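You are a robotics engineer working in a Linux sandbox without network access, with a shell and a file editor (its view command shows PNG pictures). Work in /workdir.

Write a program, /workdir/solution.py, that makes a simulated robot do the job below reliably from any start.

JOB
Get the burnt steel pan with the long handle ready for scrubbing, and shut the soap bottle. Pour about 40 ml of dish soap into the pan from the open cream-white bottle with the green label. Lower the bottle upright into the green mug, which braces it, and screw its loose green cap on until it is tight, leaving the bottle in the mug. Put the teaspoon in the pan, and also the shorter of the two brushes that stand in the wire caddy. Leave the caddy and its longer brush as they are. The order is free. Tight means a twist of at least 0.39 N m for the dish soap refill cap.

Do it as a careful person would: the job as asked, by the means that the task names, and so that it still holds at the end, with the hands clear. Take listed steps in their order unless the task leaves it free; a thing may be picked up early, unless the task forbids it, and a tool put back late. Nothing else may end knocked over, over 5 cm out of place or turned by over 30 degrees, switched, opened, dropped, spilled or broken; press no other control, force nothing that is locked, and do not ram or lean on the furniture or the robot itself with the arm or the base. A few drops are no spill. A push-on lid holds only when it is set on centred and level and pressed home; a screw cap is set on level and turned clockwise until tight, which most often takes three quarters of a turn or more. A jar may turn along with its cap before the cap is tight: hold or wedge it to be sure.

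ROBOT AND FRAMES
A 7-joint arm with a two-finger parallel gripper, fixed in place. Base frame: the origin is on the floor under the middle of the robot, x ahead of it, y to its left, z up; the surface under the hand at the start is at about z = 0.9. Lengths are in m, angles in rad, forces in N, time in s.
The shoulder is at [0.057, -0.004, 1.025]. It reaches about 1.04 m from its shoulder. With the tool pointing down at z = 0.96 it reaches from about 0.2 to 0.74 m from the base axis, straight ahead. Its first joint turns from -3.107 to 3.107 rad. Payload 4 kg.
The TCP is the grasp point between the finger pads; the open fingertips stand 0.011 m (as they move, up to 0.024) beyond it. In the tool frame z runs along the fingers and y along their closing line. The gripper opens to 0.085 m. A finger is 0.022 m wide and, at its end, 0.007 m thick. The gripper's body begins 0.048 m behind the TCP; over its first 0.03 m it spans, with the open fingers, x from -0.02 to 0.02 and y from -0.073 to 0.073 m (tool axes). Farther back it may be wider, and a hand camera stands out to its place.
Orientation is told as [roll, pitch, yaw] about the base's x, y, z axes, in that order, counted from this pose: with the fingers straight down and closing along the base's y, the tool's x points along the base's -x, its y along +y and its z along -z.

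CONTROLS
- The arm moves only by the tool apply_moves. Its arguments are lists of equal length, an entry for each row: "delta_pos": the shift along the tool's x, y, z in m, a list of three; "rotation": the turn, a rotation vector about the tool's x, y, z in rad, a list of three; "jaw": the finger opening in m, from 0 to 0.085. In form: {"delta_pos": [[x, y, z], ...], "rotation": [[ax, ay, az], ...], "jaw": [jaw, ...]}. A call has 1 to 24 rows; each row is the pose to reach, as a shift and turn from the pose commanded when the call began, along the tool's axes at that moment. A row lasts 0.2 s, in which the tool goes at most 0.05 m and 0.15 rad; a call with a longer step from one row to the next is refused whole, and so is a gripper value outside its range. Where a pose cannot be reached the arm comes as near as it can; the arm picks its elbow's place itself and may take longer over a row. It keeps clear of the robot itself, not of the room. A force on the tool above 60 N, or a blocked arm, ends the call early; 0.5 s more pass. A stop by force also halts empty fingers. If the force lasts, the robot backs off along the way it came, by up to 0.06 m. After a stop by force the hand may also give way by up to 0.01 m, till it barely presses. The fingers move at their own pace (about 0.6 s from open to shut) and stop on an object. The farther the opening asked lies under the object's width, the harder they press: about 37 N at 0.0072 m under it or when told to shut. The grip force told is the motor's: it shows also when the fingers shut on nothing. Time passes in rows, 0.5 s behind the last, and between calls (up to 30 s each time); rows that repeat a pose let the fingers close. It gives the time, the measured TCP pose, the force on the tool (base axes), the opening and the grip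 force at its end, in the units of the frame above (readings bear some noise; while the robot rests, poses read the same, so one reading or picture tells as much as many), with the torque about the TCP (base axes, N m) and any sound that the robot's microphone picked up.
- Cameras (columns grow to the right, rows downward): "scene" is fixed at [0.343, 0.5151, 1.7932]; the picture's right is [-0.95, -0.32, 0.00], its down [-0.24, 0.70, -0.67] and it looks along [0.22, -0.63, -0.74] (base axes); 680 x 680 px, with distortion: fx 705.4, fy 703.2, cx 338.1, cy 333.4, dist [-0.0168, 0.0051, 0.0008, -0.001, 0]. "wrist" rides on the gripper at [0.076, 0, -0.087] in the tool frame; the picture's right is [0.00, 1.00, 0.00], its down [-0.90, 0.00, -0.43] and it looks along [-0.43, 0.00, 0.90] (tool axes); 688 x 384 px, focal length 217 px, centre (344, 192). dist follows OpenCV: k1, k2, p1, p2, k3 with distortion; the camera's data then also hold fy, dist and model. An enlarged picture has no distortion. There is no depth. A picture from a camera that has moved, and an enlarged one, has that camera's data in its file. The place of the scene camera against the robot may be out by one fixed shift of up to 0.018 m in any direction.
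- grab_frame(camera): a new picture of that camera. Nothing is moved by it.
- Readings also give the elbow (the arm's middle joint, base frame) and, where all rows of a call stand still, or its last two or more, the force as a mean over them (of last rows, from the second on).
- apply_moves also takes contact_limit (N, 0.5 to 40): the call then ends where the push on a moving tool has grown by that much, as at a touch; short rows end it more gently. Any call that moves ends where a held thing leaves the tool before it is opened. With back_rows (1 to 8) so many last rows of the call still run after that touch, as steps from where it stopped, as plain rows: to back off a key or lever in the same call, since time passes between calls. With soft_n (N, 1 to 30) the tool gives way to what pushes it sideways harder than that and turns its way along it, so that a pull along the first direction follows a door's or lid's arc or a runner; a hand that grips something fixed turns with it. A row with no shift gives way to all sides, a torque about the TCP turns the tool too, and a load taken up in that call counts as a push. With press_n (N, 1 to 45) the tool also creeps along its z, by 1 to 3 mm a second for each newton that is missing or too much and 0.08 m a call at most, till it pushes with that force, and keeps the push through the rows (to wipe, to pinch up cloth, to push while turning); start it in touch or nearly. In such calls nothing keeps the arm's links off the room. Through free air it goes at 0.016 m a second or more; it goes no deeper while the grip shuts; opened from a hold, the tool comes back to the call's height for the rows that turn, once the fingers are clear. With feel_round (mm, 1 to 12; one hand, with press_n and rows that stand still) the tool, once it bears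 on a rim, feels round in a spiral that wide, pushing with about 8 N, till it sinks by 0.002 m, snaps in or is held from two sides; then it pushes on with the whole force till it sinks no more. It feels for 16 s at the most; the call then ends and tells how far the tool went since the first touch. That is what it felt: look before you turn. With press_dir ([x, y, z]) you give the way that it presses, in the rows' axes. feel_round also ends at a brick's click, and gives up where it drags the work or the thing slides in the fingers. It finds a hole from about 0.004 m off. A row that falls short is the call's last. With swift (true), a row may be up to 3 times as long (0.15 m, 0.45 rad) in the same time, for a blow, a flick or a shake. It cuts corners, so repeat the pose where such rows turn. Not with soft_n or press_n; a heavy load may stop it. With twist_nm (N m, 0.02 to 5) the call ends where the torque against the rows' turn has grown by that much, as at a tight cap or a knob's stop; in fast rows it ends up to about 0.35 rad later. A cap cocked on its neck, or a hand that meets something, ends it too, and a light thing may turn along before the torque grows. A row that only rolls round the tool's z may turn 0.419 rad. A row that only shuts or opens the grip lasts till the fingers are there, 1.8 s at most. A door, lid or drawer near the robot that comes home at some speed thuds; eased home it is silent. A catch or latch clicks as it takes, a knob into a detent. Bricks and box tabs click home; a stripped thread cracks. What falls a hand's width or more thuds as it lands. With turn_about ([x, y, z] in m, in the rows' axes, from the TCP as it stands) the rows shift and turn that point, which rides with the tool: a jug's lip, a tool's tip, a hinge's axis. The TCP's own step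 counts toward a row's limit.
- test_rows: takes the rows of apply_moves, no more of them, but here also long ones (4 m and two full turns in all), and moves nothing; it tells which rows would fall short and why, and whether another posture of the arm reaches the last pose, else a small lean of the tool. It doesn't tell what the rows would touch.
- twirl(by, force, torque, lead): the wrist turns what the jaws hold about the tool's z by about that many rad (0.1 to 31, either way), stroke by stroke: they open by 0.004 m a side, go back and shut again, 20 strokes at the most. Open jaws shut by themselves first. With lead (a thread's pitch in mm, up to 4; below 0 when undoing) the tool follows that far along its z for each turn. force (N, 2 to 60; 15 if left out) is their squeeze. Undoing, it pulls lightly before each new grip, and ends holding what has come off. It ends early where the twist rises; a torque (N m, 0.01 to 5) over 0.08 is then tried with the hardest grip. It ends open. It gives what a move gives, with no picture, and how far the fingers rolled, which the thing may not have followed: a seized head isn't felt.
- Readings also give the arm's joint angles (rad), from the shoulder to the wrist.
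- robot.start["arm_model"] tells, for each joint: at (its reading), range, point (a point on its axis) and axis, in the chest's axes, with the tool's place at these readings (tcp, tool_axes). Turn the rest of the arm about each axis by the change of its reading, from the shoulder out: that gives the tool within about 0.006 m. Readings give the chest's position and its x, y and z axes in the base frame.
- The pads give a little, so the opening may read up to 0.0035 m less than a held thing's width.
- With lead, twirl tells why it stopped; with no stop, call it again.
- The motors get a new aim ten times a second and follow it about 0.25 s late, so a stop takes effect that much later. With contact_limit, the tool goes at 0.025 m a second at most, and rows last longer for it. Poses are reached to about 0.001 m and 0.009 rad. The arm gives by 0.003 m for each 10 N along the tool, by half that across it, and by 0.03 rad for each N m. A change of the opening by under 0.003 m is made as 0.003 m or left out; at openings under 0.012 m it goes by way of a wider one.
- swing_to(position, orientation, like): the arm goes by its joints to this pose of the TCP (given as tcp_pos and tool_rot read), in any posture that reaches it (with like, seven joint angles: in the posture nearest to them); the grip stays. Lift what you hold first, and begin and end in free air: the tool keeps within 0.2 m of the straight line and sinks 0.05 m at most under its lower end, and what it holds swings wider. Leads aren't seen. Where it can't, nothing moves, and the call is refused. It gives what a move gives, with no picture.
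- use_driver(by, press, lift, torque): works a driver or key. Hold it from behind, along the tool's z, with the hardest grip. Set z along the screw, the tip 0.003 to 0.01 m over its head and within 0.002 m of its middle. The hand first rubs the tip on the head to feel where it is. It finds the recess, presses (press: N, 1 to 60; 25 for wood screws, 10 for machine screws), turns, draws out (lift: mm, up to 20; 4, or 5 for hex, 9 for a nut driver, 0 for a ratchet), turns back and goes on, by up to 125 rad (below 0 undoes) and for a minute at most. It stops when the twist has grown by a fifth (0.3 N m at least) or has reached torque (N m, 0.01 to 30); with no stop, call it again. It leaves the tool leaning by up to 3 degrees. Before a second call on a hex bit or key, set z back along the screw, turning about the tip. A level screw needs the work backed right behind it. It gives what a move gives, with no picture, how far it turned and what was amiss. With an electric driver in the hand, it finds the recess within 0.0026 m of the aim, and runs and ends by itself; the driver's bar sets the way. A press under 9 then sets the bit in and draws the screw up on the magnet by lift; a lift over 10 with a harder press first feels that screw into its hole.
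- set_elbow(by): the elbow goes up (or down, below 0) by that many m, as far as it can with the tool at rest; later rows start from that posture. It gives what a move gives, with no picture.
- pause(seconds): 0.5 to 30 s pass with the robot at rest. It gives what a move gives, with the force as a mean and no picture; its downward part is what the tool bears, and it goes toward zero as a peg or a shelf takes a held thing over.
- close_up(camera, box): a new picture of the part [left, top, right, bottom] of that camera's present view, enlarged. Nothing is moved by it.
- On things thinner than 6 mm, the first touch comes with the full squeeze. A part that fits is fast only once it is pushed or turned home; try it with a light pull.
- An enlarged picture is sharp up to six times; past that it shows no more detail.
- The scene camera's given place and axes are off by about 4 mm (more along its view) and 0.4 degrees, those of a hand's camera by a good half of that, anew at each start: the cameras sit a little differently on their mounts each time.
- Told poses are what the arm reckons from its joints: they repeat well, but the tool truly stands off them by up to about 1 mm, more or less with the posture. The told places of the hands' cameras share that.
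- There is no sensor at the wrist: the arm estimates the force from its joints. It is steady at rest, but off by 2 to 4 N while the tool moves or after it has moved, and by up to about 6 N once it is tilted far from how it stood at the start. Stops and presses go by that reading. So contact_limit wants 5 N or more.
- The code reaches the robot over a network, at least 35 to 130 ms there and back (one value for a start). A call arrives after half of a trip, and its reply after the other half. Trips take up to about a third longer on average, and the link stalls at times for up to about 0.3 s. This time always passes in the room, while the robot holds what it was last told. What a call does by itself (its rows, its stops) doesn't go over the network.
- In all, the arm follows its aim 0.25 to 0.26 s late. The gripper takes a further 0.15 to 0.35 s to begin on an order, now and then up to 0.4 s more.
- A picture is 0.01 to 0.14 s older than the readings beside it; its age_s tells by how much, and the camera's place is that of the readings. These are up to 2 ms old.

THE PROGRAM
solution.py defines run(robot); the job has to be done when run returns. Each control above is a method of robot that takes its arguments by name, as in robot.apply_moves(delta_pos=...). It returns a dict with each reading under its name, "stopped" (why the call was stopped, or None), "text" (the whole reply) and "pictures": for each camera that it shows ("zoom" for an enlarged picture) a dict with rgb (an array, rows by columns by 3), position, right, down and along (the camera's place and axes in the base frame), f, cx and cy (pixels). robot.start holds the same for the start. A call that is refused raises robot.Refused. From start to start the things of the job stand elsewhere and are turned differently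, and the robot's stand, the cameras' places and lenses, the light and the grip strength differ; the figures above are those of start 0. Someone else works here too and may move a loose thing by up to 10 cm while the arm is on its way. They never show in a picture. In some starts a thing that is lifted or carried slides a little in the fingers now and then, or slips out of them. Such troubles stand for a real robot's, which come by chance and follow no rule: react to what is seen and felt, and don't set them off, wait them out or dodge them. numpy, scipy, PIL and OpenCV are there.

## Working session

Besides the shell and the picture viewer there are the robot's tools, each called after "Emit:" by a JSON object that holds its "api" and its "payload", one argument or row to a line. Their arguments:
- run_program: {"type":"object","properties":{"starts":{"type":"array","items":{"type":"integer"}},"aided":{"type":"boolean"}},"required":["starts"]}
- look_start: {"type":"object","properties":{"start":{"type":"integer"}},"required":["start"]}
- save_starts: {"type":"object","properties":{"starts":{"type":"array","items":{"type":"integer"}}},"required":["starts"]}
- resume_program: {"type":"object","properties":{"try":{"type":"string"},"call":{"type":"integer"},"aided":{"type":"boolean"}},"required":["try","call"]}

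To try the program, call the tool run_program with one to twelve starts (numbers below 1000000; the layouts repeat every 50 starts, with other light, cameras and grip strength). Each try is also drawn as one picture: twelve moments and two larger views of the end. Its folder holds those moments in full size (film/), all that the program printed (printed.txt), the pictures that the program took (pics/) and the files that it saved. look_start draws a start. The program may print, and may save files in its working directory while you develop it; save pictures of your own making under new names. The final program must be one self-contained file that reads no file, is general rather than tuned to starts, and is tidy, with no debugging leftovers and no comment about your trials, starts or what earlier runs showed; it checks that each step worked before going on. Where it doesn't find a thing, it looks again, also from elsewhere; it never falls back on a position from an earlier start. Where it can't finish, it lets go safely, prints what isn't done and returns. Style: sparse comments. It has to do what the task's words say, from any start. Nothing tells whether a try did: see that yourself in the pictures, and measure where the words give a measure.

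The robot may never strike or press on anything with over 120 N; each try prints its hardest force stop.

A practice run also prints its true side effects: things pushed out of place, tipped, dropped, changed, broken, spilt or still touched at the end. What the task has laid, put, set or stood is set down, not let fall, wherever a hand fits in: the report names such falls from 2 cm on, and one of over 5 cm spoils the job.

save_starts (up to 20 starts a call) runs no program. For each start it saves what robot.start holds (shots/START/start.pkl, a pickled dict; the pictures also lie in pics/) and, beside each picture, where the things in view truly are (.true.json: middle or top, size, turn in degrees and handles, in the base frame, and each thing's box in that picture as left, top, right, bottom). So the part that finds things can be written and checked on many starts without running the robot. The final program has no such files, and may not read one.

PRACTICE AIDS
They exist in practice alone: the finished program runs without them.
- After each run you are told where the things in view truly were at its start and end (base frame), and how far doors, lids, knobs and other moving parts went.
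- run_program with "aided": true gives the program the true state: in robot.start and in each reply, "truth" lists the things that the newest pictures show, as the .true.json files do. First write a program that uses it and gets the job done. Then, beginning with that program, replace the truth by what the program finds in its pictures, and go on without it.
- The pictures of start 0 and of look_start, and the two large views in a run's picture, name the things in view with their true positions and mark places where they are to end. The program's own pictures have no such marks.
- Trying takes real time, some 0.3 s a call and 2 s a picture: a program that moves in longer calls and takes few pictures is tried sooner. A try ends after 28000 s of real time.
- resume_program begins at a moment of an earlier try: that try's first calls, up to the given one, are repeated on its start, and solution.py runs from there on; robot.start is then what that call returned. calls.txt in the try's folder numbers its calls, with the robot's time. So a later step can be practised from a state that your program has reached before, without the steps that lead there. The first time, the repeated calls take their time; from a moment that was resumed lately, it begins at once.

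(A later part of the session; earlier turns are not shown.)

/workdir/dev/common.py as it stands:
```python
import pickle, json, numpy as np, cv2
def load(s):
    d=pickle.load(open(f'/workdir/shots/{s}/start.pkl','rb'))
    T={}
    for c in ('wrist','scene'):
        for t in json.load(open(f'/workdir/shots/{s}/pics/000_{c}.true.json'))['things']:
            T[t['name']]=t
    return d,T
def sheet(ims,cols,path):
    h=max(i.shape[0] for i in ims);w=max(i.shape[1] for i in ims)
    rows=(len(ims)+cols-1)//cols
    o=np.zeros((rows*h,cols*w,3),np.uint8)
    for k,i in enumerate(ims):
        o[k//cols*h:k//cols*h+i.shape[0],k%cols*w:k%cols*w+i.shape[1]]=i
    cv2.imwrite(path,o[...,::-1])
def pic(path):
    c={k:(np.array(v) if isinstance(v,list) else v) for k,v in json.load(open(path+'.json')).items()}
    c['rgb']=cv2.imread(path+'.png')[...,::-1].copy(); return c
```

```bash
cd /workdir/dev; cat src/d_fit.py src/e_eyes.py src/f_plan.py
```

```text
def light(lightness, over_red, over_blue):
    return lightness


def dark(lightness, over_red, over_blue):
    return -lightness


def mouth_outline(mouth, axis=UP):
    return [circle(mouth, NECK_R, light, axis), circle(mouth, NECK_R - BOTTLE_WALL, dark, axis)]


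def mouth_score(view, places, axis=UP):
    """How much a thin light ring like the bottle's mouth stands out round each place."""
    middle = NECK_R - BOTTLE_WALL / 2
    inner, rim, outer = (view.sample(places[:, None] + circle(0, middle + gap, None, axis, count=32)[0],
                                     0.0003 * view.scale(places.mean(0)))[0] for gap in (-0.0016, 0, 0.0016))
    return average(0.6 * np.tanh((rim - inner) / 0.15) + 0.4 * np.tanh((rim - outer) / 0.15), 0.6)


def fit_held_bottle(views, mouth, axis, grip):
    """The mouth and the axis of the bottle in the hand, or None."""
    sight = turn_between(UP, unit(mouth - views[0].position))
    mouth, score = peak(lambda places: mouth_score(views[0], places, axis),
                        mouth + lattice([0.014, 0.014, 0.012], [0.0007, 0.0007, 0.0015]) @ sight.T)
    if score < 0.4:
        return None
    far = azimuth_of(grip - views[0].position)

    def outline(x, view):
        up = unit([x[3], x[4], 1.0])
        points, outward, _ = circle(x[:3] - (BOTTLE_H - SHOULDER_H) * up, BOTTLE_R, None, up, (far + 1.2, far + 5.1))
        return mouth_outline(x[:3], up) + [(points, 3 * outward, light)]

    x = fit_outline(views, outline, [*mouth, *unit(mouth - grip)[:2]], [0.002] * 3 + [0.1] * 2, (0.0012, 0.0008, 0.0005))[0]
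    return x[:3], unit([x[3], x[4], 1.0])


def soap_level(view, mouth, axis):
    """The height of the soap in the bottle, from its edge on the far wall as seen through the mouth."""
    heights = np.arange(0.015, SHOULDER_H, 0.0002)
    wall = circle(mouth - BOTTLE_H * axis, BOTTLE_R - BOTTLE_WALL, None, axis,
                  azimuth_of(mouth - view.position) + np.array([-0.7, 0.7]), 70)[0]
    wall -= np.outer(wall[:, 2] - (mouth - BOTTLE_H * axis)[2], axis / axis[2])
    P = wall + heights[:, None, None] * axis
    _, over_red, over_blue = view.sample(P, 1.0)
    blueness = over_red - over_blue
    for window in (mouth, mouth - (BOTTLE_H - NECK_H + 0.003) * axis):
        rays = P - view.position
        passing = view.position + rays * ((window - view.position) @ axis / (rays @ axis))[..., None]
        blueness[np.linalg.norm(passing - window, axis=-1) > NECK_R - BOTTLE_WALL - 0.0005] = np.nan
    fall = -ndimage.gaussian_filter1d(average(blueness, 0.3), 5, order=1, mode="nearest", truncate=2.5)
    fall = np.nan_to_num(fall)
    return float(heights[fall.argmax()]) if 12.5 * fall.max() > 0.02 else None


def millilitres(level):
    return 1e6 * np.pi * (BOTTLE_R - BOTTLE_WALL) ** 2 * (level - 0.002)


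def brim_angle(volume):
    """The tilt at which so many millilitres reach the lip."""
    heights = np.arange(0.0025, BOTTLE_H, 0.001)
    radii = np.interp(heights, [SHOULDER_H, NECK_H], [BOTTLE_R, NECK_R]) - BOTTLE_WALL
    angles = np.linspace(1.8, 0.6, 121)
    depth = np.clip(((BOTTLE_H - heights) / np.tan(angles)[:, None] - radii[-1]) / radii, -1, 1)
    areas = radii ** 2 * (np.arccos(-depth) + depth * np.sqrt(1 - depth ** 2))
    return float(np.interp(volume, 1e3 * areas.sum(1), angles))


# For each thing: the height of its top, the camera's distance from that, and half the width of its close-up.
SIGHTS = {"bottle": (BOTTLE_H, 0.16, 0.05), "mug": (MUG_H, 0.23, 0.09), "cap": (CAP_H, 0.31, 0.06),
          "spoon": (0.005, 0.33, 0.11), "pan": (PAN_H, 0.27, 0.13)}
# Azimuth, reach, facing and tilt of the hand for pictures of the whole counter.
OUTLOOKS = ((-0.2, 0.25, -0.3, 0.55), (0.2, 0.36, -0.1, 0.85), (-0.75, 0.36, -0.3, 0.85), (-1.1, 0.25, -1.0, 0.55))


class Eyes:
    def __init__(self, robot, arm, world):
        self.robot, self.arm, self.world = robot, arm, world
        self.grey = {"scene": None, "wrist": None}
        self.correction = {"scene": np.zeros(6), "wrist": np.zeros(6)}
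        self.lens = robot.start["pictures"]["wrist"]

    def view(self, picture, camera, masked=True):
        cover = self.arm.body(self.arm.p, self.arm.R, self.arm.q) if masked else None
        return View(picture, self.grey[camera], self.correction[camera], cover)

    def frame(self, camera, masked=True):
        return self.view(self.robot.grab_frame(camera=camera)["pictures"][camera], camera, masked)

    def close_up(self, point, half, masked=True):
        right, down, along = EYE_AXES @ (self.arm.R.T @ (point - self.arm.p) - EYE)
        scale = self.lens["f"] / max(along, 0.02)
        size = np.array(self.lens["rgb"].shape[1::-1])
        half = min(half * scale, size[1] / 2)
        middle = np.clip([self.lens["cx"] + scale * right, self.lens["cy"] + scale * down], half, size - half)
        box = np.r_[middle - half, middle + half].round().astype(int).tolist()
        return self.view(self.robot.close_up(camera="wrist", box=box)["pictures"]["zoom"], "wrist", masked)

    def outlook(self, azimuth, reach, facing, tilt):
        self.arm.travel(above(self.arm.model.shoulder + reach * heading(self.ahead + azimuth), 0.38),
                        tool_axes(self.ahead + facing, tilt))
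        return self.frame("wrist")

    def survey(self):
        scene = self.view(self.robot.start["pictures"]["scene"], "scene")
        self.ahead = self.arm.model.radial(scene.position + scene.axes[2] * (COUNTER - scene.position[2]) / scene.axes[2, 2])
        views = [scene] + [self.outlook(*outlook) for outlook in OUTLOOKS] + [self.frame("scene")]
        self.locate_all(views)

    def hover(self, name, stances=None):
        """Brings the camera over the thing, or as nearly so as the arm reaches."""
        top, distance, _ = SIGHTS[name]
        target = self.world.at[name] + top * UP
        radial = self.arm.model.radial(target)
        options = []
        for offset, tilt, slant in stances or itertools.product((0, 0.5, -0.5, 1.1, -1.1), (0.3, 0.1, 0.5, 0.7, 0.9), (0, 0.3, 0.55)):
            if stances or 0 <= tilt - slant <= 0.5:
                R = tool_axes(radial + offset, tilt)
                eye = target + distance * (UP - np.tan(slant) * heading(radial + offset))
                options.append((0.1 * abs(offset) + 0.2 * abs(tilt - slant - 0.3) + 0.5 * slant, [(eye - R @ EYE, R)], None))
        self.arm.travel(*self.arm.choose(options, enough=0.02, nimble=False)[0][0])

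    def glance(self, name):
        top, _, half = SIGHTS[name]
        return self.close_up(self.world.at[name] + top * UP, half)

    def calibrate(self):
        for stance in ((1.57, 0.1, 0), (0, 0.7, 0), (-1.57, 0.1, 0)):
            self.hover("mug", [stance, (stance[0] + 0.7, stance[1], 0)])
            self.measure("mug", self.glance("mug"))

    def find(self, name):
        for _ in range(3):
            self.hover(name)
            if self.check(name, 0.03):
                return
        raise Trouble(f"the {name} was not found")

    def check(self, name, slack):
        """Measures the thing from here; True where it is within the slack of where it was."""
        before = self.world.at[name]
        return self.measure(name, self.glance(name)) and apart(before, self.world.at[name]) < slack

    def held_bottle(self, hold, gauge=False):
        """The bottle's present hold and, if asked, the millilitres in it."""
        p, R = self.arm.p, self.arm.R
        views = [self.close_up(p + R @ hold.mouth - 0.02 * UP, 0.034, masked=False)]
        found = fit_held_bottle(views, p + R @ hold.mouth, R @ hold.axis, p)
        if found and gauge:
            views.append(self.close_up(found[0], NECK_R + 0.001, masked=False))
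            found = fit_held_bottle(views, *found, p)
        if not found:
            raise Trouble("the bottle is not seen in the hand")
        level = soap_level(views[-1], *found)
        return Hold(R.T @ (found[0] - p), R.T @ found[1]), level and millilitres(level)


class Hold:
    """Where the mouth of the held bottle is and how its axis runs, in the tool's axes."""

    SQUARE = tool_axes(0.0, BOTTLE_TILT).T @ UP

    def __init__(self, mouth, axis):
        self.mouth, self.axis = mouth, axis
        self.foot = mouth - BOTTLE_H * axis

    def spheres(self):
        edge = self.foot + 0.006 * self.axis + (BOTTLE_R - 0.006) * ring(8) @ turn_between(UP, self.axis).T
        return np.vstack([beads(self.foot + BOTTLE_R * self.axis, self.foot + SHOULDER_H * self.axis, BOTTLE_R, 6),
                          beads(self.mouth - 0.035 * self.axis, self.mouth - 0.01 * self.axis, 0.018, 2),
                          np.c_[edge, np.full(8, 0.007)]])

    def upright(self, foot, azimuth):
        R = tool_axes(azimuth, BOTTLE_TILT) @ turn_between(self.axis, self.SQUARE)
        return foot - R @ self.foot, R

    def tipped(self, spot, azimuth, side, angle):
        """The bottle rolled to one side, with its lip as near to the spot as the pan's rim lets it come."""
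        level = self.upright(spot, azimuth)[1]
        R = turn(-side * angle * heading(azimuth)) @ level
        body = min(BOTTLE_H * np.cos(angle), (0.075 + 0.0185 * np.cos(angle)) / np.tan(angle + 1e-6))
        height = max(spot[2] - COUNTER, PAN_H + 0.02 + 0.0185 * np.sin(angle) + body + 0.03 * np.cos(angle))
        lip = self.mouth + side * NECK_R * level.T @ heading(azimuth + np.pi / 2)
        return above(spot, height) - R @ lip, R


class Planner:
    """Picks the poses of each grasp and placement for things where they were last seen."""

    def __init__(self, arm, world):
        self.arm, self.world, self.radial = arm, world, arm.model.radial

    def bottle_grasp(self):
        foot = self.world.at["bottle"]
        grasp = foot + BOTTLE_GRIP_H * UP
        options = []
        for offset in np.arange(-2.0, 2.01, 0.2):
            azimuth = self.radial(foot) + offset
            R = tool_axes(azimuth, BOTTLE_TILT)
            ready = grasp - 0.08 * heading(azimuth) + 0.02 * UP
            q = self.arm.model.solve(ready, R)
            if q is not None:
                options.append((0.1 * abs(abs(offset) - 0.7) + 0.6 * (q[5] < 0),
                                [(ready, R), (grasp, R), (above(grasp, BOTTLE_GRIP_H + CARRY_H), R)], None))
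        return self.arm.choose(options, skip=("bottle",), jaw=OPEN)[0]

    def carries(self, hold, goal, azimuth):
        """Ways to carry the upright bottle to above the goal, turning sooner or later on the way."""
        start, facing = self.arm.p + self.arm.R @ hold.foot, azimuth_of(self.arm.R[:, 2])
        first, last = wrap(facing - self.radial(start)), wrap(azimuth - self.radial(goal))
        for gone, turned in ((0.5, 0.5), (0.15, 0.65), (0.9, 0.15)):
            half = above(start + gone * (goal - start), CARRY_H)
            yield [hold.upright(half, self.radial(half) + first + turned * (last - first)),
                   hold.upright(above(goal, CARRY_H), azimuth)]

    def pour(self, hold, steepest):
        """The way to the pan, and the lip's spot, the azimuth and the side to pour with."""
        pan = self.world.at["pan"]
        now = wrap(azimuth_of(self.arm.R[:, 2]) - self.radial(self.arm.p))
        options = []
        for offset, side, shy in itertools.product(np.arange(-1.2, 1.21, 0.2), (-1, 1), (0.0, 0.5, 1.0)):
            azimuth = self.radial(pan) + offset
            spot = (above(pan, 0.155 + 0.045 * shy) - 0.02 * shy * heading(azimuth)
                    - side * (0.012 + 0.014 * shy) * heading(azimuth + np.pi / 2))
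            roll = [hold.tipped(spot, azimuth, side, angle) for angle in np.linspace(0, steepest, 13)]
            if self.arm.room(roll[::-4], ("bottle",))[0] > 0.003:
                options += [(0.05 * abs(offset - now) + 0.01 * k + 0.25 * shy, way + roll, (spot, azimuth, side))
                            for k, way in enumerate(self.carries(hold, spot, azimuth))]
        poses, label = self.arm.choose(options, skip=("bottle",), onward=True, enough=0.022)
        return poses[:2], label

    def into_mug(self, hold):
        """The way to above the mug, and the azimuth there."""
        mug = self.world.at["mug"]
        options = []
        for offset in np.arange(-2.1, 2.11, 0.3):
            azimuth = self.radial(mug) + offset
            p, R = hold.upright(above(mug, MUG_FLOOR), azimuth)
            down = [(p, R), (p - 0.06 * heading(azimuth) + 0.03 * UP, R)]
            options += [(0.1 * abs(abs(offset) - 1.3) + 0.01 * k, way + down, azimuth)
                        for k, way in enumerate(self.carries(hold, mug, azimuth))]
        poses, azimuth = self.arm.choose(options, skip=("bottle", "mug", "counter", "cap", "spoon"), onward=True)
        return poses[:2], azimuth

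    def cap_grasp(self):
        cap = self.world.at["cap"]
        options = []
        for offset in np.arange(-2.4, 2.41, 0.3):
            for tilt in (0.0, 0.2, -0.2, 0.4, -0.4, 0.6):
                R = tool_axes(self.radial(cap) + offset, tilt)
                grasp = cap + (0.0105 + 0.005 * abs(tilt)) * UP - (0.0165 - 0.008 * abs(tilt)) * R[:, 2]
                options.append((0.03 * abs(offset) + 0.8 * abs(tilt), [(grasp - 0.06 * R[:, 2], R), (grasp, R)], None))
        return self.arm.choose(options, skip=("cap", "counter"), jaw=CAP_JAW, enough=0.02)[0]

    def rod_grasp(self, name, point, way, jaw):
        """Across a rod that lies on the counter, by preference with the camera on the side that way points to."""
        options = []
        for flip in (0.0, np.pi):
            for tilt in (0.0, 0.2, -0.2, 0.4):
                for lean in (0.0, 0.2, -0.2):
                    R = turn(lean * heading(way)) @ tool_axes(way + flip, tilt)
                    lift = 0.0015 + 0.011 * abs(np.sin(tilt)) + (0.007 + jaw / 2) * abs(np.sin(lean))
                    grasp = above(point, lift) - fingertip(0.0) * R[:, 2]
                    options.append((0.08 * flip + 0.8 * abs(tilt) + 0.2 * (tilt < 0) + 3.0 * abs(lean),
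                                    [(grasp - 0.07 * R[:, 2], R), (grasp, R)], None))
        return self.arm.choose(options, skip=(name, "counter"), jaw=jaw, enough=0.02)[0]

    def lay(self, end, along, slope, aside, jaw):
        """Poses that stand a held rod's end on the pan's floor, with the rod sloping up toward the far rim."""
        pan = self.world.at["pan"]
        options = []
        for offset in np.arange(-0.9, 0.91, 0.15):
            azimuth = self.radial(pan) + offset
            for steeper in (0.0, 0.1, 0.2):
                R = tool_axes(azimuth, slope + steeper) @ turn_between(along, np.array([1.0, 0.0, 0.0]))
                spot = above(pan, PAN_FLOOR) - np.sqrt(0.047 ** 2 - aside ** 2) * heading(azimuth)
                p = spot + aside * heading(azimuth + np.pi / 2) - R @ end
                options.append((0.15 * abs(offset) + 2.0 * steeper, [(p + 0.09 * UP, R), (p, R)], None))
        return self.arm.choose(options, skip=("counter",), jaw=jaw, enough=0.015)[0]
```

```bash
cd /workdir/dev; cat src/g_job.py rec.py stub.py data.py; ls /workdir /workdir/runs 2>/dev/null | head -80
```

```text
class Job:
    def __init__(self, robot):
        self.world = World()
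        self.arm = Arm(robot, self.world)
        self.eyes = Eyes(robot, self.arm, self.world)
        self.plan = Planner(self.arm, self.world)

    def take(self, name, grasp, jaw, width):
        """Shuts the fingers on the thing once it is seen to be still where the grasp was planned."""
        arm = self.arm
        for _ in range(4):
            arm.grip(OPEN)
            self.eyes.find(name)
            planned = self.world.at[name]
            ready, (p, R) = grasp()[:2]
            arm.grip(jaw)
            arm.travel(*ready)
            if not self.eyes.check(name, 0.008):
                continue
            p = p + self.world.at[name] - planned
            if not arm.feel(p, R, limit=12.0, step=0.005):
                arm.settle(p, R)
                arm.grip(0.0)
                if abs(arm.width - width) < 0.004:
                    return
                arm.grip(jaw)
            arm.go(*ready)
        raise Trouble(f"the {name} could not be gripped")

    def take_bottle(self):
        self.take("bottle", self.plan.bottle_grasp, OPEN, 2 * BOTTLE_R)
        self.hold = Hold((BOTTLE_H - BOTTLE_GRIP_H) * Hold.SQUARE, Hold.SQUARE)
        self.regard_bottle()
        self.arm.go(above(self.arm.p, BOTTLE_GRIP_H + CARRY_H), step=0.015)
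        del self.world.at["bottle"]

    def regard_bottle(self, gauge=False):
        self.hold, volume = self.eyes.held_bottle(self.hold, gauge)
        self.arm.load = self.hold.spheres()
        return volume

    def tip(self, stance, volume, wanted):
        """Tips the bottle until it runs slowly and holds it there till the wanted weight is gone."""
        arm = self.arm
        onset = brim_angle(volume)
        angle = onset - 0.05
        arm.trace([self.hold.tipped(*stance, a) for a in np.linspace(0, angle, 22)])
        gone = rate = 0.0
        while angle < onset + 0.14:
            moved = arm.time
            arm.wait(0.5)
            times, forces = [arm.time], [arm.force[2]]
            while len(times) < 4 or rate > 1.0:
                arm.wait(0.5)
                times.append(arm.time)
                forces.append(arm.force[2])
                rate = 100 * np.polyfit(times[-5:], forces[-5:], 1)[0]
                first = 100 * np.polyfit(times[:5], forces[:5], 1)[0]
                now = gone + max(0, first) * (times[0] - moved - 0.5) + 100 * (forces[-1] - forces[0])
                if now + 1.5 * rate > wanted:
                    break
            log("tip", np.degrees([angle - onset, np.arccos((arm.R @ self.hold.axis)[2])]).round(2), round(moved, 1), times[0], times[-1], (100 * (np.array(forces) - forces[0])).round().astype(int).tolist())
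            gone = now if first > 0.6 else gone
            if now + 1.5 * rate > wanted:
                break
            angle += 0.017
            arm.go(*self.hold.tipped(*stance, angle))
        self.eyes.frame("wrist")
        arm.trace([self.hold.tipped(*stance, a) for a in np.linspace(angle, 0, 18)[1:]])
        return gone + 1.5 * rate

    def pour(self):
        self.eyes.find("pan")
        self.take_bottle()
        full = left = self.regard_bottle(gauge=True)
        for k in range(3):
            way, stance = self.plan.pour(self.hold, brim_angle(left) + 0.14)
            self.arm.trace(way, step=0.025, swivel=0.09)
            if k == 0:
                full = left = self.regard_bottle(gauge=True)
            felt = self.tip(stance, left, DOSE - (full - left) - 2)
            self.arm.go(*way[-1])
            self.arm.wait(1.0)
            left = self.regard_bottle(gauge=True)
            say("poured", round(full), round(felt, 1), round(full - left, 1))
            if full - left > DOSE - 6:
                return

    def stand_in_mug(self):
        arm = self.arm
        for _ in range(3):
            way, azimuth = self.plan.into_mug(self.hold)
            arm.trace(way, step=0.025, swivel=0.09)
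            self.regard_bottle()
            before = self.world.at["mug"]
            self.eyes.measure("mug", self.eyes.frame("scene"))
            if apart(before, self.world.at["mug"]) < 0.01:
                break
        mug = self.world.at["mug"]
        arm.settle(*self.hold.upright(above(mug, MUG_H + 0.008), azimuth))
        arm.feel(*self.hold.upright(above(mug, 0.0), azimuth), limit=8.0, step=0.005)
        foot = arm.p + arm.R @ self.hold.foot
        log("foot", foot.round(4), arm.stopped)
        arm.grip(OPEN)
        arm.load = None
        self.world.at["bottle"] = above(foot, MUG_FLOOR)
        arm.go(arm.p - 0.07 * heading(azimuth) + 0.035 * UP, step=0.02)
        self.eyes.frame("wrist")

    def spin(self, axis, angle, pace, **options):
        """Turns the hand clockwise about an upright axis."""
        arm = self.arm
        count = int(np.ceil(abs(angle) / pace))
        turns = [turn(-UP * angle * k / count) for k in range(1, count + 1)]
        arm.rows([(axis + T @ (arm.p - axis), T @ arm.R) for T in turns], **options)

    def set_cap(self):
        arm = self.arm
        self.eyes.find("bottle")
        self.take("cap", self.plan.cap_grasp, CAP_JAW, 2 * CAP_R)
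        level, under = arm.R, arm.R.T @ (self.world.at["cap"] - arm.p) * [1, 0, 1]
        self.eyes.close_up(arm.p + arm.R @ under + CAP_H * UP, 0.03)
        arm.go(arm.p - 0.05 * arm.R[:, 2], step=0.015)
        del self.world.at["cap"]
        arm.load = np.array([[*(under + level.T @ UP * CAP_H / 2), CAP_R + 0.002]])
        mouth = self.world.at["bottle"] + BOTTLE_H * UP
        first = arm.model.radial(mouth) + 1.4
        R = turn(UP * (first - azimuth_of(level[:, 0]))) @ level
        arm.travel(mouth + 0.045 * UP - R @ under, R)
        self.eyes.measure("bottle", self.eyes.close_up(mouth + 0.035 * UP, 0.04))
        mouth = self.world.at["bottle"] + BOTTLE_H * UP
        arm.settle(mouth + 0.005 * UP - R @ under, R)
        arm.feel(mouth - 0.016 * UP - R @ under, R, step=0.002)
        log("cap on", (arm.p + arm.R @ under - mouth).round(4), arm.stopped)
        self.spin(mouth, 2.8, 0.2, press_n=15, press_dir=(-arm.R.T @ UP).tolist())
        log("stroke", (arm.p + arm.R @ under - mouth).round(4), arm.stopped, arm.torque, arm.force)
        arm.grip(CAP_JAW)
        arm.go(arm.p + 0.045 * UP)
        arm.load = None

    def tighten(self):
        arm = self.arm
        top = self.world.at["bottle"] + (BOTTLE_H + 0.006) * UP
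        R = tool_axes(arm.model.radial(top) + 1.4)
        for _ in range(4):
            arm.go(top + 0.07 * UP, R)
            self.eyes.measure("bottle", self.eyes.close_up(top, 0.04))
            top = self.world.at["bottle"] + (BOTTLE_H + 0.006) * UP
            arm.grip(0.024)
            arm.settle(top + 0.031 * UP, R)
            arm.feel(top + 0.015 * UP, R, step=0.002)
            arm.rows([(arm.p, arm.R)] * 8, press_n=45)
            twists = []
            for _ in range(20):
                self.spin(top, 0.14, 0.05, press_n=45)
                twists.append(arm.torque[2])
                log("twist", arm.torque[2], arm.force.round(1), (arm.p - top).round(4))
                if len(twists) > 2 and min(twists[-3:]) > 0.33:
                    break
            arm.go(arm.p + 0.045 * UP, step=0.01) or arm.go(top + 0.07 * UP)
            if min(twists[-3:]) > 0.33:
                say("twists", np.round(twists[-7:], 2))
                return

    def lay(self, end, along, slope, aside, jaw):
        arm = self.arm
        for _ in range(3):
            (over, R), (p, _) = self.plan.lay(end, along, slope, aside, jaw)
            arm.travel(over, R)
            if self.eyes.check("pan", 0.006):
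                break
        arm.go(p + 0.02 * UP, R, step=0.02)
        arm.feel(p - 0.002 * UP, R, limit=5.0)
        log("laid", (arm.p - p).round(4), arm.stopped, arm.width)
        arm.grip(jaw)
        arm.load = None
        arm.go(arm.p - 0.09 * arm.R[:, 2], step=0.015)
        arm.grip(OPEN)
        self.eyes.find("pan")

    def spoon(self):
        arm, world = self.arm, self.world

        def grasp():
            way = world.facing["spoon"] + np.pi
            return self.plan.rod_grasp("spoon", world.at["spoon"] + 0.01 * heading(way), way, SPOON_JAW)

        self.take("spoon", grasp, SPOON_JAW, 0.007)
        middle, along = arm.R.T @ (above(world.at.pop("spoon"), 0.005) - arm.p), arm.R.T @ heading(world.facing["spoon"])
        along = unit(along * [1, 0, 1]) * np.sign(along[0])
        end = middle * [1, 0, 1] - SPOON_L / 2 * along
        self.eyes.frame("wrist")
        arm.go(arm.p + 0.05 * UP, step=0.015)
        arm.load = beads(end + 0.01 * along, end + 0.10 * along, 0.008, 8)
        self.lay(end, along, 0.6, -0.022, 0.022)

    def brush(self):
        arm, world = self.arm, self.world
        facing = azimuth_of(world.inward)
        for offset, back, height, tilt in ((0.5, 0.2, 0.25, 1.35), (0.0, 0.17, 0.18, 1.5)):
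            R = tool_axes(facing + offset, tilt)
            arm.travel(above(world.at["caddy"], height) - back * heading(facing + offset) - R @ EYE, R)
            self.eyes.measure("caddy", self.eyes.close_up(above(world.at["caddy"], 0.15), 0.1))
        handle = above(world.at["caddy"], BRUSH_GRIP_H)
        axis = unit(turn(facing * UP) @ [-0.03, 0.078, 1.0])
        R = tool_axes(facing, 1.5, -0.075)
        p = handle - 0.007 * R[:, 2]
        arm.grip(BRUSH_JAW)
        arm.go(p - 0.07 * R[:, 2], R)
        self.eyes.measure("caddy", self.eyes.close_up(handle, 0.05))
        arm.feel(p, R, limit=10.0, step=0.005)
        arm.settle(p, R)
        arm.grip(0.024)
        arm.grip(0.0)
        self.eyes.frame("wrist")
        arm.trace([(p + 0.03 * axis, R), (p + 0.066 * axis - 0.006 * world.inward, turn(-0.06 * heading(facing + np.pi / 2)) @ R)], step=0.005)
        arm.go(arm.p - 0.12 * world.inward + 0.04 * UP, step=0.02)
        self.eyes.frame("wrist")
        along = R.T @ axis
        end = np.array([0, 0, 0.007 + BRUSH_R * 0.8]) - BRUSH_FOOT * along
        arm.load = np.vstack([beads([0, 0, 0.007] - 0.07 * along, [0, 0, 0.007] + 0.02 * along, BRUSH_R, 8), [[0.055, 0, 0, 0.026]]])
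        self.lay(end, along, 0.5, 0.01, 0.035)


def run(robot):
    job = Job(robot)
    for step in (job.eyes.survey, job.eyes.calibrate, job.pour, job.stand_in_mug, job.set_cap, job.tighten, job.spoon, job.brush):
        step()


import pickle, sys, traceback
NAMES={'bottle':'dish soap refill bottle','pan':'burnt milk pan','mug':'used mug','spoon':'used teaspoon','brush':'coconut fibre pot brush','cap':'dish soap refill cap','long':'wooden dish brush','wire':'wire sink caddy'}
REC=None
def log(*a):
    REC.lines.append('  '+' '.join(str(x) for x in a))
def say(*a):
    log(*a);print(*a)
class Rec:
    def __init__(s,robot):
        s.r=robot;s.start=robot.start;s.Refused=robot.Refused;s.T={};s.n=0;s.lines=[];s.shots=[];s.take('start',{},robot.start)
    def take(s,name,kw,o):
        if 'tcp_pos' in o: s.last=o
        f=sys._getframe();tags=[]
        while f:
            n=f.f_code.co_name
            if n not in ('take','call','run','rows','trace','<listcomp>','run0') and f.f_code.co_filename==s.take.__code__.co_filename:
                tags.append(n+(':'+f.f_locals['name'] if isinstance(f.f_locals.get('name'),str) else ''))
            f=f.f_back
        tag='/'.join(tags[::-1]);ch=[];seen=[]
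        for t in o.get('truth') or []:
            for k,v in NAMES.items():
                if t['name']==v:
                    old=s.T.get(k);s.T[k]=t;seen.append(k)
                    if not old or old['centre']!=t['centre'] or old['yaw']!=t['yaw'] or old['tilt']!=t['tilt']:
                        ch.append('%s%s y%d t%d'%(k,t['centre'],t['yaw'],t['tilt']))
                    if old and np.linalg.norm(np.subtract(old['centre'],t['centre']))>0.012 and s.last['finger_force']<1 and 'lay' not in tag:
                        print('JUMP',s.n,tag,k,old['centre'],t['centre'],t['tilt'])
        s.lines.append('%d %.1f %s %s p%s w%.4f F%s %s %s %s'%(s.n,o.get('t',0),name,tag,o.get('tcp_pos'),o.get('gripper_width',0),o.get('force'),o.get('stopped') or '',o.get('sound') or '',' '.join(ch)))
        for c in o.get('pictures') or {}:
            s.shots.append(dict(n=s.n,cam=c,of=kw.get('camera',c),tag=tag,T=dict(s.T),seen=seen,**{k:s.last.get(k) for k in ('tcp_pos','tool_rot','joint angles','gripper_width')}))
    def __getattr__(s,name):
        def call(**kw):
            s.n+=1
            try: o=getattr(s.r,name)(**kw)
            except s.Refused as e:
                s.lines.append('%d REFUSED %s %s'%(s.n,name,e));s.n-=1;raise
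            s.take(name,kw,o);return o
        return call
run0=run
def run(robot):
    global REC
    REC=Rec(robot)
    try: run0(REC)
    except Exception: log(traceback.format_exc());print(traceback.format_exc()[-200:])
    open('log.txt','w').write('\n'.join(REC.lines)+'\n');pickle.dump((REC.shots,{k:v for k,v in robot.start.items() if k!='pictures'}),open('shots.pkl','wb'))

def true_world(T):
    g=lambda n:np.array(T[n]['centre']);y=lambda n:np.radians(T[n]['yaw'])
    at={};facing={};inward=None
    for n,o in (('bottle',0),('mug',0.019),('pan',0.075),('spoon',0),('cap',0)):
        if n in T: at[n]=above(g(n)-o*heading(y(n)));facing[n]=y(n)
    at['bottle'][2]=T['bottle']['centre'][2]-0.095
    if 'brush' in T:
        inward=heading(y('brush')-np.radians(130));at['caddy']=above(g('brush')+0.01*inward-0.006*np.cross(UP,inward))
    return at,facing,inward
def locate_all(self,views):
    self.world.at,self.world.facing,self.world.inward=true_world(REC.T)
def measure(self,name,view):
    at,facing,_=true_world(REC.T);self.world.at[name]=at[name]
    if name in facing: self.world.facing[name]=facing[name]
    return True
Eyes.locate_all=locate_all;Eyes.measure=measure
import glob,sys,time
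from common import *
exec(''.join(open(f).read() for f in sorted(glob.glob('/workdir/dev/src/[a-g]_*.py'))))
exec(open('/workdir/dev/stub.py').read().split('def locate_all')[0])
class Shot: pass
def shots(run,match=''):
    run=glob.glob('/workdir/runs/'+run)[0] if not run.startswith('/') else run
    S,start=pickle.load(open(run+'/shots.pkl','rb'))
    class Rb: pass
    Rb.start=start;W=World();a=Arm(Rb,W)
    F=sorted(glob.glob(run+'/pics/*.png'))[-len(S):]
    for s,f in zip(S,F):
        assert s['cam'] in f
        if not __import__('re').search(match,s['tag']): continue
        o=Shot();o.__dict__.update(s);o.run=run.split('/')[-1]
        a.note(dict(start,**{k:s[k] for k in ('tcp_pos','tool_rot','joint angles','gripper_width')}))
        o.p,o.R,o.q,o.arm=a.p,a.R,a.q,a;o.cover=a.body(a.p,a.R,a.q)
        o.pic=pic(f[:-4]);o.file=f;o.at,o.facing,o.inward=true_world(s['T'])
        yield o
def draw(v,pts,im=None,col=(255,0,0),r=0):
    im=(255*(v.rgb/255.)**0.7).astype(np.uint8) if im is None else im
    for u in v.project(np.reshape(pts,(-1,3))): cv2.circle(im,tuple(np.round(np.clip(u,-99,2000)).astype(int).tolist()),r,col,-1 if r<3 else 1)
    return im
def runs(pat): return sorted(d for p in pat.split(',') for d in glob.glob('/workdir/runs/'+p+'*') if glob.glob(d+'/shots.pkl'))
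/workdir:
dev
pics
runs
shots
solution.py
start0
view

/workdir/runs:
004_start4
005_start4
006_start4
007_start4
008_start4
009_start4
010_start4
011_start4
012_start4
013_start4
014_start4
015_start4
016_start4
017_start0
017_start35
018_start1
019_start1
020_start1
020_start17
021_start1
021_start17
022_start17
```

```bash
cd /workdir/dev; cat common.py sh.py x1.py tunw.py tlev.py fake.py; ls ../runs/021_start1 ../runs/021_start1/pics | head -120; ls ../shots/3 ../shots/3/*
```

```text
import pickle, json, numpy as np, cv2
def load(s):
    d=pickle.load(open(f'/workdir/shots/{s}/start.pkl','rb'))
    T={}
    for c in ('wrist','scene'):
        for t in json.load(open(f'/workdir/shots/{s}/pics/000_{c}.true.json'))['things']:
            T[t['name']]=t
    return d,T
def sheet(ims,cols,path):
    h=max(i.shape[0] for i in ims);w=max(i.shape[1] for i in ims)
    rows=(len(ims)+cols-1)//cols
    o=np.zeros((rows*h,cols*w,3),np.uint8)
    for k,i in enumerate(ims):
        o[k//cols*h:k//cols*h+i.shape[0],k%cols*w:k%cols*w+i.shape[1]]=i
    cv2.imwrite(path,o[...,::-1])
def pic(path):
    c={k:(np.array(v) if isinstance(v,list) else v) for k,v in json.load(open(path+'.json')).items()}
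    c['rgb']=cv2.imread(path+'.png')[...,::-1].copy(); return c
import sys,cv2
from common import *
cols=int(sys.argv[1]); sc=float(sys.argv[2])
ims=[cv2.resize(cv2.imread(f)[...,::-1],None,fx=sc,fy=sc,interpolation=cv2.INTER_AREA) for f in sys.argv[3:]]
sheet(ims,cols,'/workdir/view/a.png')

def run(robot):
    J=Job(robot);a=J.arm;a.jaw=0.0;W=J.world
    J.eyes.frame('scene');J.eyes.locate_all(None);del W.at['bottle']
    J.hold=Hold(0.072*Hold.SQUARE,Hold.SQUARE);H=J.hold;a.load=H.spheres()
    way,st=J.plan.pour(H,1.6);a.trace(way)
    def gauge():
        a.go(*way[-1]);a.wait(1.0);v=J.regard_bottle(True)
        a.go(way[-1][0]-[0.15,0,0]);w=J.regard_bottle(True);a.go(*way[-1]);return round(v),round(w)
    print(gauge())
    for deg,n in ((83,4),(84,4),(85,4),(87,30),(89,4),(90,4)):
        ang=np.radians(deg)
        a.trace([H.tipped(*st,x) for x in np.linspace(0,ang-0.1,20)]);t0=a.time;a.go(*H.tipped(*st,ang));t1=a.time
        F=[]
        for i in range(n): a.wait(0.5);F.append(a.force[2])
        t2=a.time;real=np.degrees(np.arccos((a.R@H.axis)[2]))
        J.eyes.close_up(a.p+a.R@H.mouth,0.025,False)
        a.trace([H.tipped(*st,x) for x in np.linspace(ang,0,15)[1:]])
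        print(deg,real.round(2),round(t1-t0,1),round(t2-t0,1),(100*(np.array(F)-F[0])).round().astype(int).tolist(),gauge())
from data import *
ims=[]
for r in runs(sys.argv[1]):
    prev=None
    for o in shots(r,'held_bottle'):
        v=View(o.pic,np.array([90,86,78.]))
        two=prev is not None and prev[0]==o.n-1 and o.pic['f']>prev[1].focal[0]*1.2
        vs=[prev[1],v] if two else [v];prev=(o.n,v)
        if len(sys.argv)>2 and not two: continue
        m,ax=fit_held_bottle(vs,o.p+0.072*UP,UP,o.p)
        hs=np.arange(0.11,0.02,-0.0002);az=azimuth_of(o.R[:,2])
        P=m+(hs[:,None,None]-0.19)*ax+0.0318*heading(az+np.linspace(0.8,-0.8,150))
        im=cv2.remap(cv2.GaussianBlur(v.rgb,(0,0),0.7),v.project(P).astype(np.float32),None,cv2.INTER_LINEAR);im=np.clip(im*90/np.median(im[:60]),0,255).astype(np.uint8)
        im[::50,:6]=255;cv2.putText(im,'%s %d'%(o.run[9:],o.n),(10,14),0,0.45,(255,255,0));ims.append(im)
sheet(ims,9,'../view/a.png')
from data import *
ims=[]
for r in runs(sys.argv[1]):
    prev=None
    for o in shots(r,'held_bottle'):
        v=View(o.pic,np.array([90,86,78.]));Z=turn(azimuth_of(o.R[:,2])*UP)
        two=prev is not None and prev[0]==o.n-1
        vs=[prev[1],v] if two else [v];prev=(o.n,v)
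        m,ax=fit_held_bottle(vs,o.p+0.072*UP,UP,o.p);lv=soap_level(v,m,ax);Q=tool_axes(0,0.9)@o.R.T
        print(o.run,o.n,(1000*Q@(m-o.p)).round(2),(Q@ax)[:2].round(4),'true',(Z.T@o.R@Hold.SQUARE)[:2].round(4),round(millilitres(lv),1))
        if two:
            u=v.project(m).astype(int);im=np.clip(v.rgb*5,0,255).astype(np.uint8)
            draw(v,circle(m-(0.19-lv)*ax,0.0318,None,count=40)[0],im,(255,255,0))
            ims.append(cv2.resize(im[u[1]-60:u[1]+120,u[0]-130:u[0]+130],None,fx=1.4,fy=1.4))
sheet(ims,4,'../view/a.png')
import sys,time
from common import *
exec(''.join(open(f).read() for f in sorted(__import__('glob').glob('src/[a-g]_*.py'))))
from tplan import setup as _s
for s in eval(sys.argv[1]):
    W0,a0=_s(s);Rb=a0.robot;J=Job(Rb);a=J.arm;W=J.world;W.at,W.facing,W.inward=W0.at,W0.facing,W0.inward
    def swing(q,splits=2): a.q=q;a.p,a.R=a.model.forward(q)[:2];return True
    def rows(poses,**k):
        for p,R in poses:
            q=a.model.follow(a.q,p,R)
            if q is None: print('short');return
            swing(q)
    a.swing=swing;a.rows=rows;o=[]
    J.eyes.ahead=a.model.radial(W.at['pan'])+0.4;J.eyes.frame=lambda c:None
    for ol in OUTLOOKS: J.eyes.outlook(*ol)
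    for st in ((1.57, 0.1, 0), (0, 0.7, 0), (-1.57, 0.1, 0)): J.eyes.hover('mug',[st]);o.append('%.2f'%a.model.margin(a.q))
    for n in ('pan','bottle','cap','spoon'):
        J.eyes.hover(n);o.append('%s t%.1f d%.2f m%.2f'%(n,np.arccos(-a.R[2,2]),apart(a.p+a.R@EYE,W.at[n]),a.model.margin(a.q)))
    print(s,*o)
../runs/021_start1:
calls.txt
film
film.png
log.txt
pics
printed.txt
shots.pkl
solution.py

../runs/021_start1/pics:
000_scene.json
000_scene.png
000_wrist.json
000_wrist.png
003_wrist.json
003_wrist.png
005_wrist.json
005_wrist.png
013_wrist.json
013_wrist.png
019_wrist.json
019_wrist.png
020_scene.json
020_scene.png
023_zoom.json
023_zoom.png
028_zoom.json
028_zoom.png
031_zoom.json
031_zoom.png
033_zoom.json
033_zoom.png
036_zoom.json
036_zoom.png
040_zoom.json
040_zoom.png
044_zoom.json
044_zoom.png
046_zoom.json
046_zoom.png
047_zoom.json
047_zoom.png
050_zoom.json
050_zoom.png
052_zoom.json
052_zoom.png
057_wrist.json
057_wrist.png
062_zoom.json
062_zoom.png
063_zoom.json
063_zoom.png
111_wrist.json
111_wrist.png
116_zoom.json
116_zoom.png
117_zoom.json
117_zoom.png
119_zoom.json
119_zoom.png
120_scene.json
120_scene.png
127_wrist.json
127_wrist.png
133_zoom.json
133_zoom.png
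136_zoom.json
136_zoom.png
139_zoom.json
139_zoom.png
142_zoom.json
142_zoom.png
148_zoom.json
148_zoom.png
157_zoom.json
157_zoom.png
188_zoom.json
188_zoom.png
206_zoom.json
206_zoom.png
210_zoom.json
210_zoom.png
218_zoom.json
218_zoom.png
220_zoom.json
220_zoom.png
223_zoom.json
223_zoom.png
227_wrist.json
227_wrist.png
234_zoom.json
234_zoom.png
242_zoom.json
242_zoom.png
247_zoom.json
247_zoom.png
251_zoom.json
251_zoom.png
254_zoom.json
254_zoom.png
260_wrist.json
260_wrist.png
263_wrist.json
263_wrist.png
268_zoom.json
268_zoom.png
275_zoom.json
275_zoom.png
../shots/3/start.pkl

../shots/3:
pics
start.pkl

../shots/3/pics:
000_scene.json
000_scene.png
000_scene.true.json
000_wrist.json
000_wrist.png
000_wrist.true.json
```

View /workdir/start0/pics/000_scene.png

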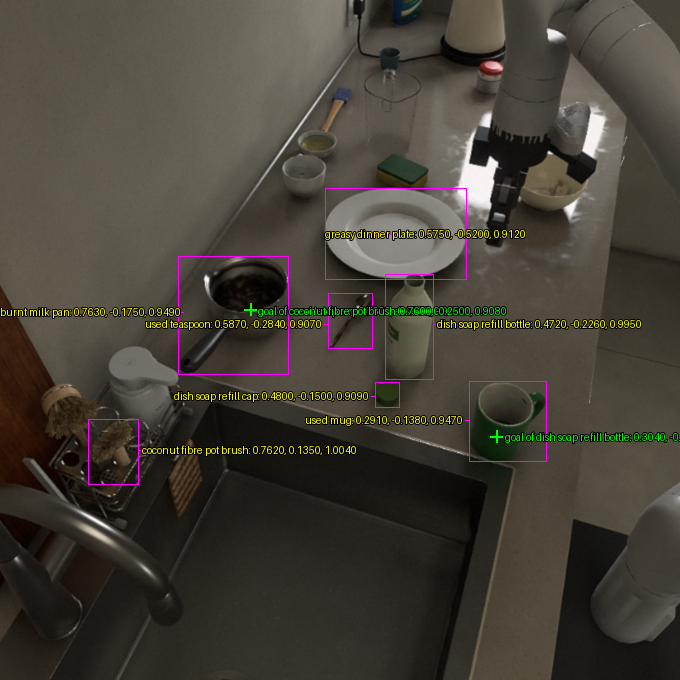

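```bash
cd /workdir/dev; P=../runs/021_start1/pics; python sh.py 3 0.7 $P/003_wrist.png $P/005_wrist.png $P/013_wrist.png $P/019_wrist.png $P/023_zoom.png $P/028_zoom.png $P/033_zoom.png $P/036_zoom.png $P/040_zoom.png $P/044_zoom.png $P/133_zoom.png $P/136_zoom.png $P/139_zoom.png $P/142_zoom.png $P/148_zoom.png $P/157_zoom.png $P/188_zoom.png $P/206_zoom.png; grep -c . ../runs/021_start1/log.txt; grep "close_up\|grab_frame" ../runs/021_start1/log.txt | cut -d' ' -f1-4 | tr '\n' ';'
```

```text
282
2 0.0 grab_frame survey/outlook/frame;4 0.0 grab_frame survey/outlook/frame;8 0.0 grab_frame survey/outlook/frame;10 0.0 grab_frame survey/outlook/frame;11 0.0 grab_frame survey/frame;13 0.0 close_up calibrate/glance:mug/close_up;15 0.0 close_up calibrate/glance:mug/close_up;17 0.0 close_up calibrate/glance:mug/close_up;19 0.0 close_up pour/find:pan/check:pan/glance:pan/close_up;21 0.0 close_up pour/take_bottle/find:bottle/check:bottle/glance:bottle/close_up;24 0.0 close_up pour/take_bottle/check:bottle/glance:bottle/close_up;27 0.0 close_up pour/take_bottle/regard_bottle/held_bottle/close_up;29 0.0 close_up pour/regard_bottle/held_bottle/close_up;30 0.0 close_up pour/regard_bottle/held_bottle/close_up;32 0.0 close_up pour/regard_bottle/held_bottle/close_up;33 0.0 close_up pour/regard_bottle/held_bottle/close_up;37 0.0 grab_frame pour/tip/frame;41 0.0 close_up pour/regard_bottle/held_bottle/close_up;42 0.0 close_up pour/regard_bottle/held_bottle/close_up;82 0.0 grab_frame pour/tip/frame;86 0.0 close_up pour/regard_bottle/held_bottle/close_up;87 0.0 close_up pour/regard_bottle/held_bottle/close_up;89 0.0 close_up stand_in_mug/regard_bottle/held_bottle/close_up;90 0.0 grab_frame stand_in_mug/frame;96 0.0 grab_frame stand_in_mug/frame;99 0.0 close_up set_cap/find:bottle/check:bottle/glance:bottle/close_up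;101 0.0 close_up set_cap/find:cap/check:cap/glance:cap/close_up;104 0.0 close_up set_cap/check:cap/glance:cap/close_up;107 0.0 close_up set_cap/close_up;112 0.0 close_up set_cap/close_up;119 0.0 close_up tighten/close_up;147 0.0 close_up tighten/close_up;164 0.0 close_up spoon/find:spoon/check:spoon/glance:spoon/close_up;167 0.0 close_up spoon/check:spoon/glance:spoon/close_up;174 0.0 close_up spoon/find:spoon/check:spoon/glance:spoon/close_up;176 0.0 close_up spoon/find:spoon/check:spoon/glance:spoon/close_up;179 0.0 close_up spoon/check:spoon/glance:spoon/close_up;182 0.0 grab_frame spoon/frame;188 0.0 close_up spoon/lay/check:pan/glance:pan/close_up;195 0.0 close_up spoon/lay/find:pan/check:pan/glance:pan/close_up;199 0.0 close_up brush/close_up;203 0.0 close_up brush/close_up;206 0.0 close_up brush/close_up;211 0.0 grab_frame brush/frame;214 0.0 grab_frame brush/frame;218 0.0 close_up brush/lay/check:pan/glance:pan/close_up;225 0.0 close_up brush/lay/find:pan/check:pan/glance:pan/close_up;
```

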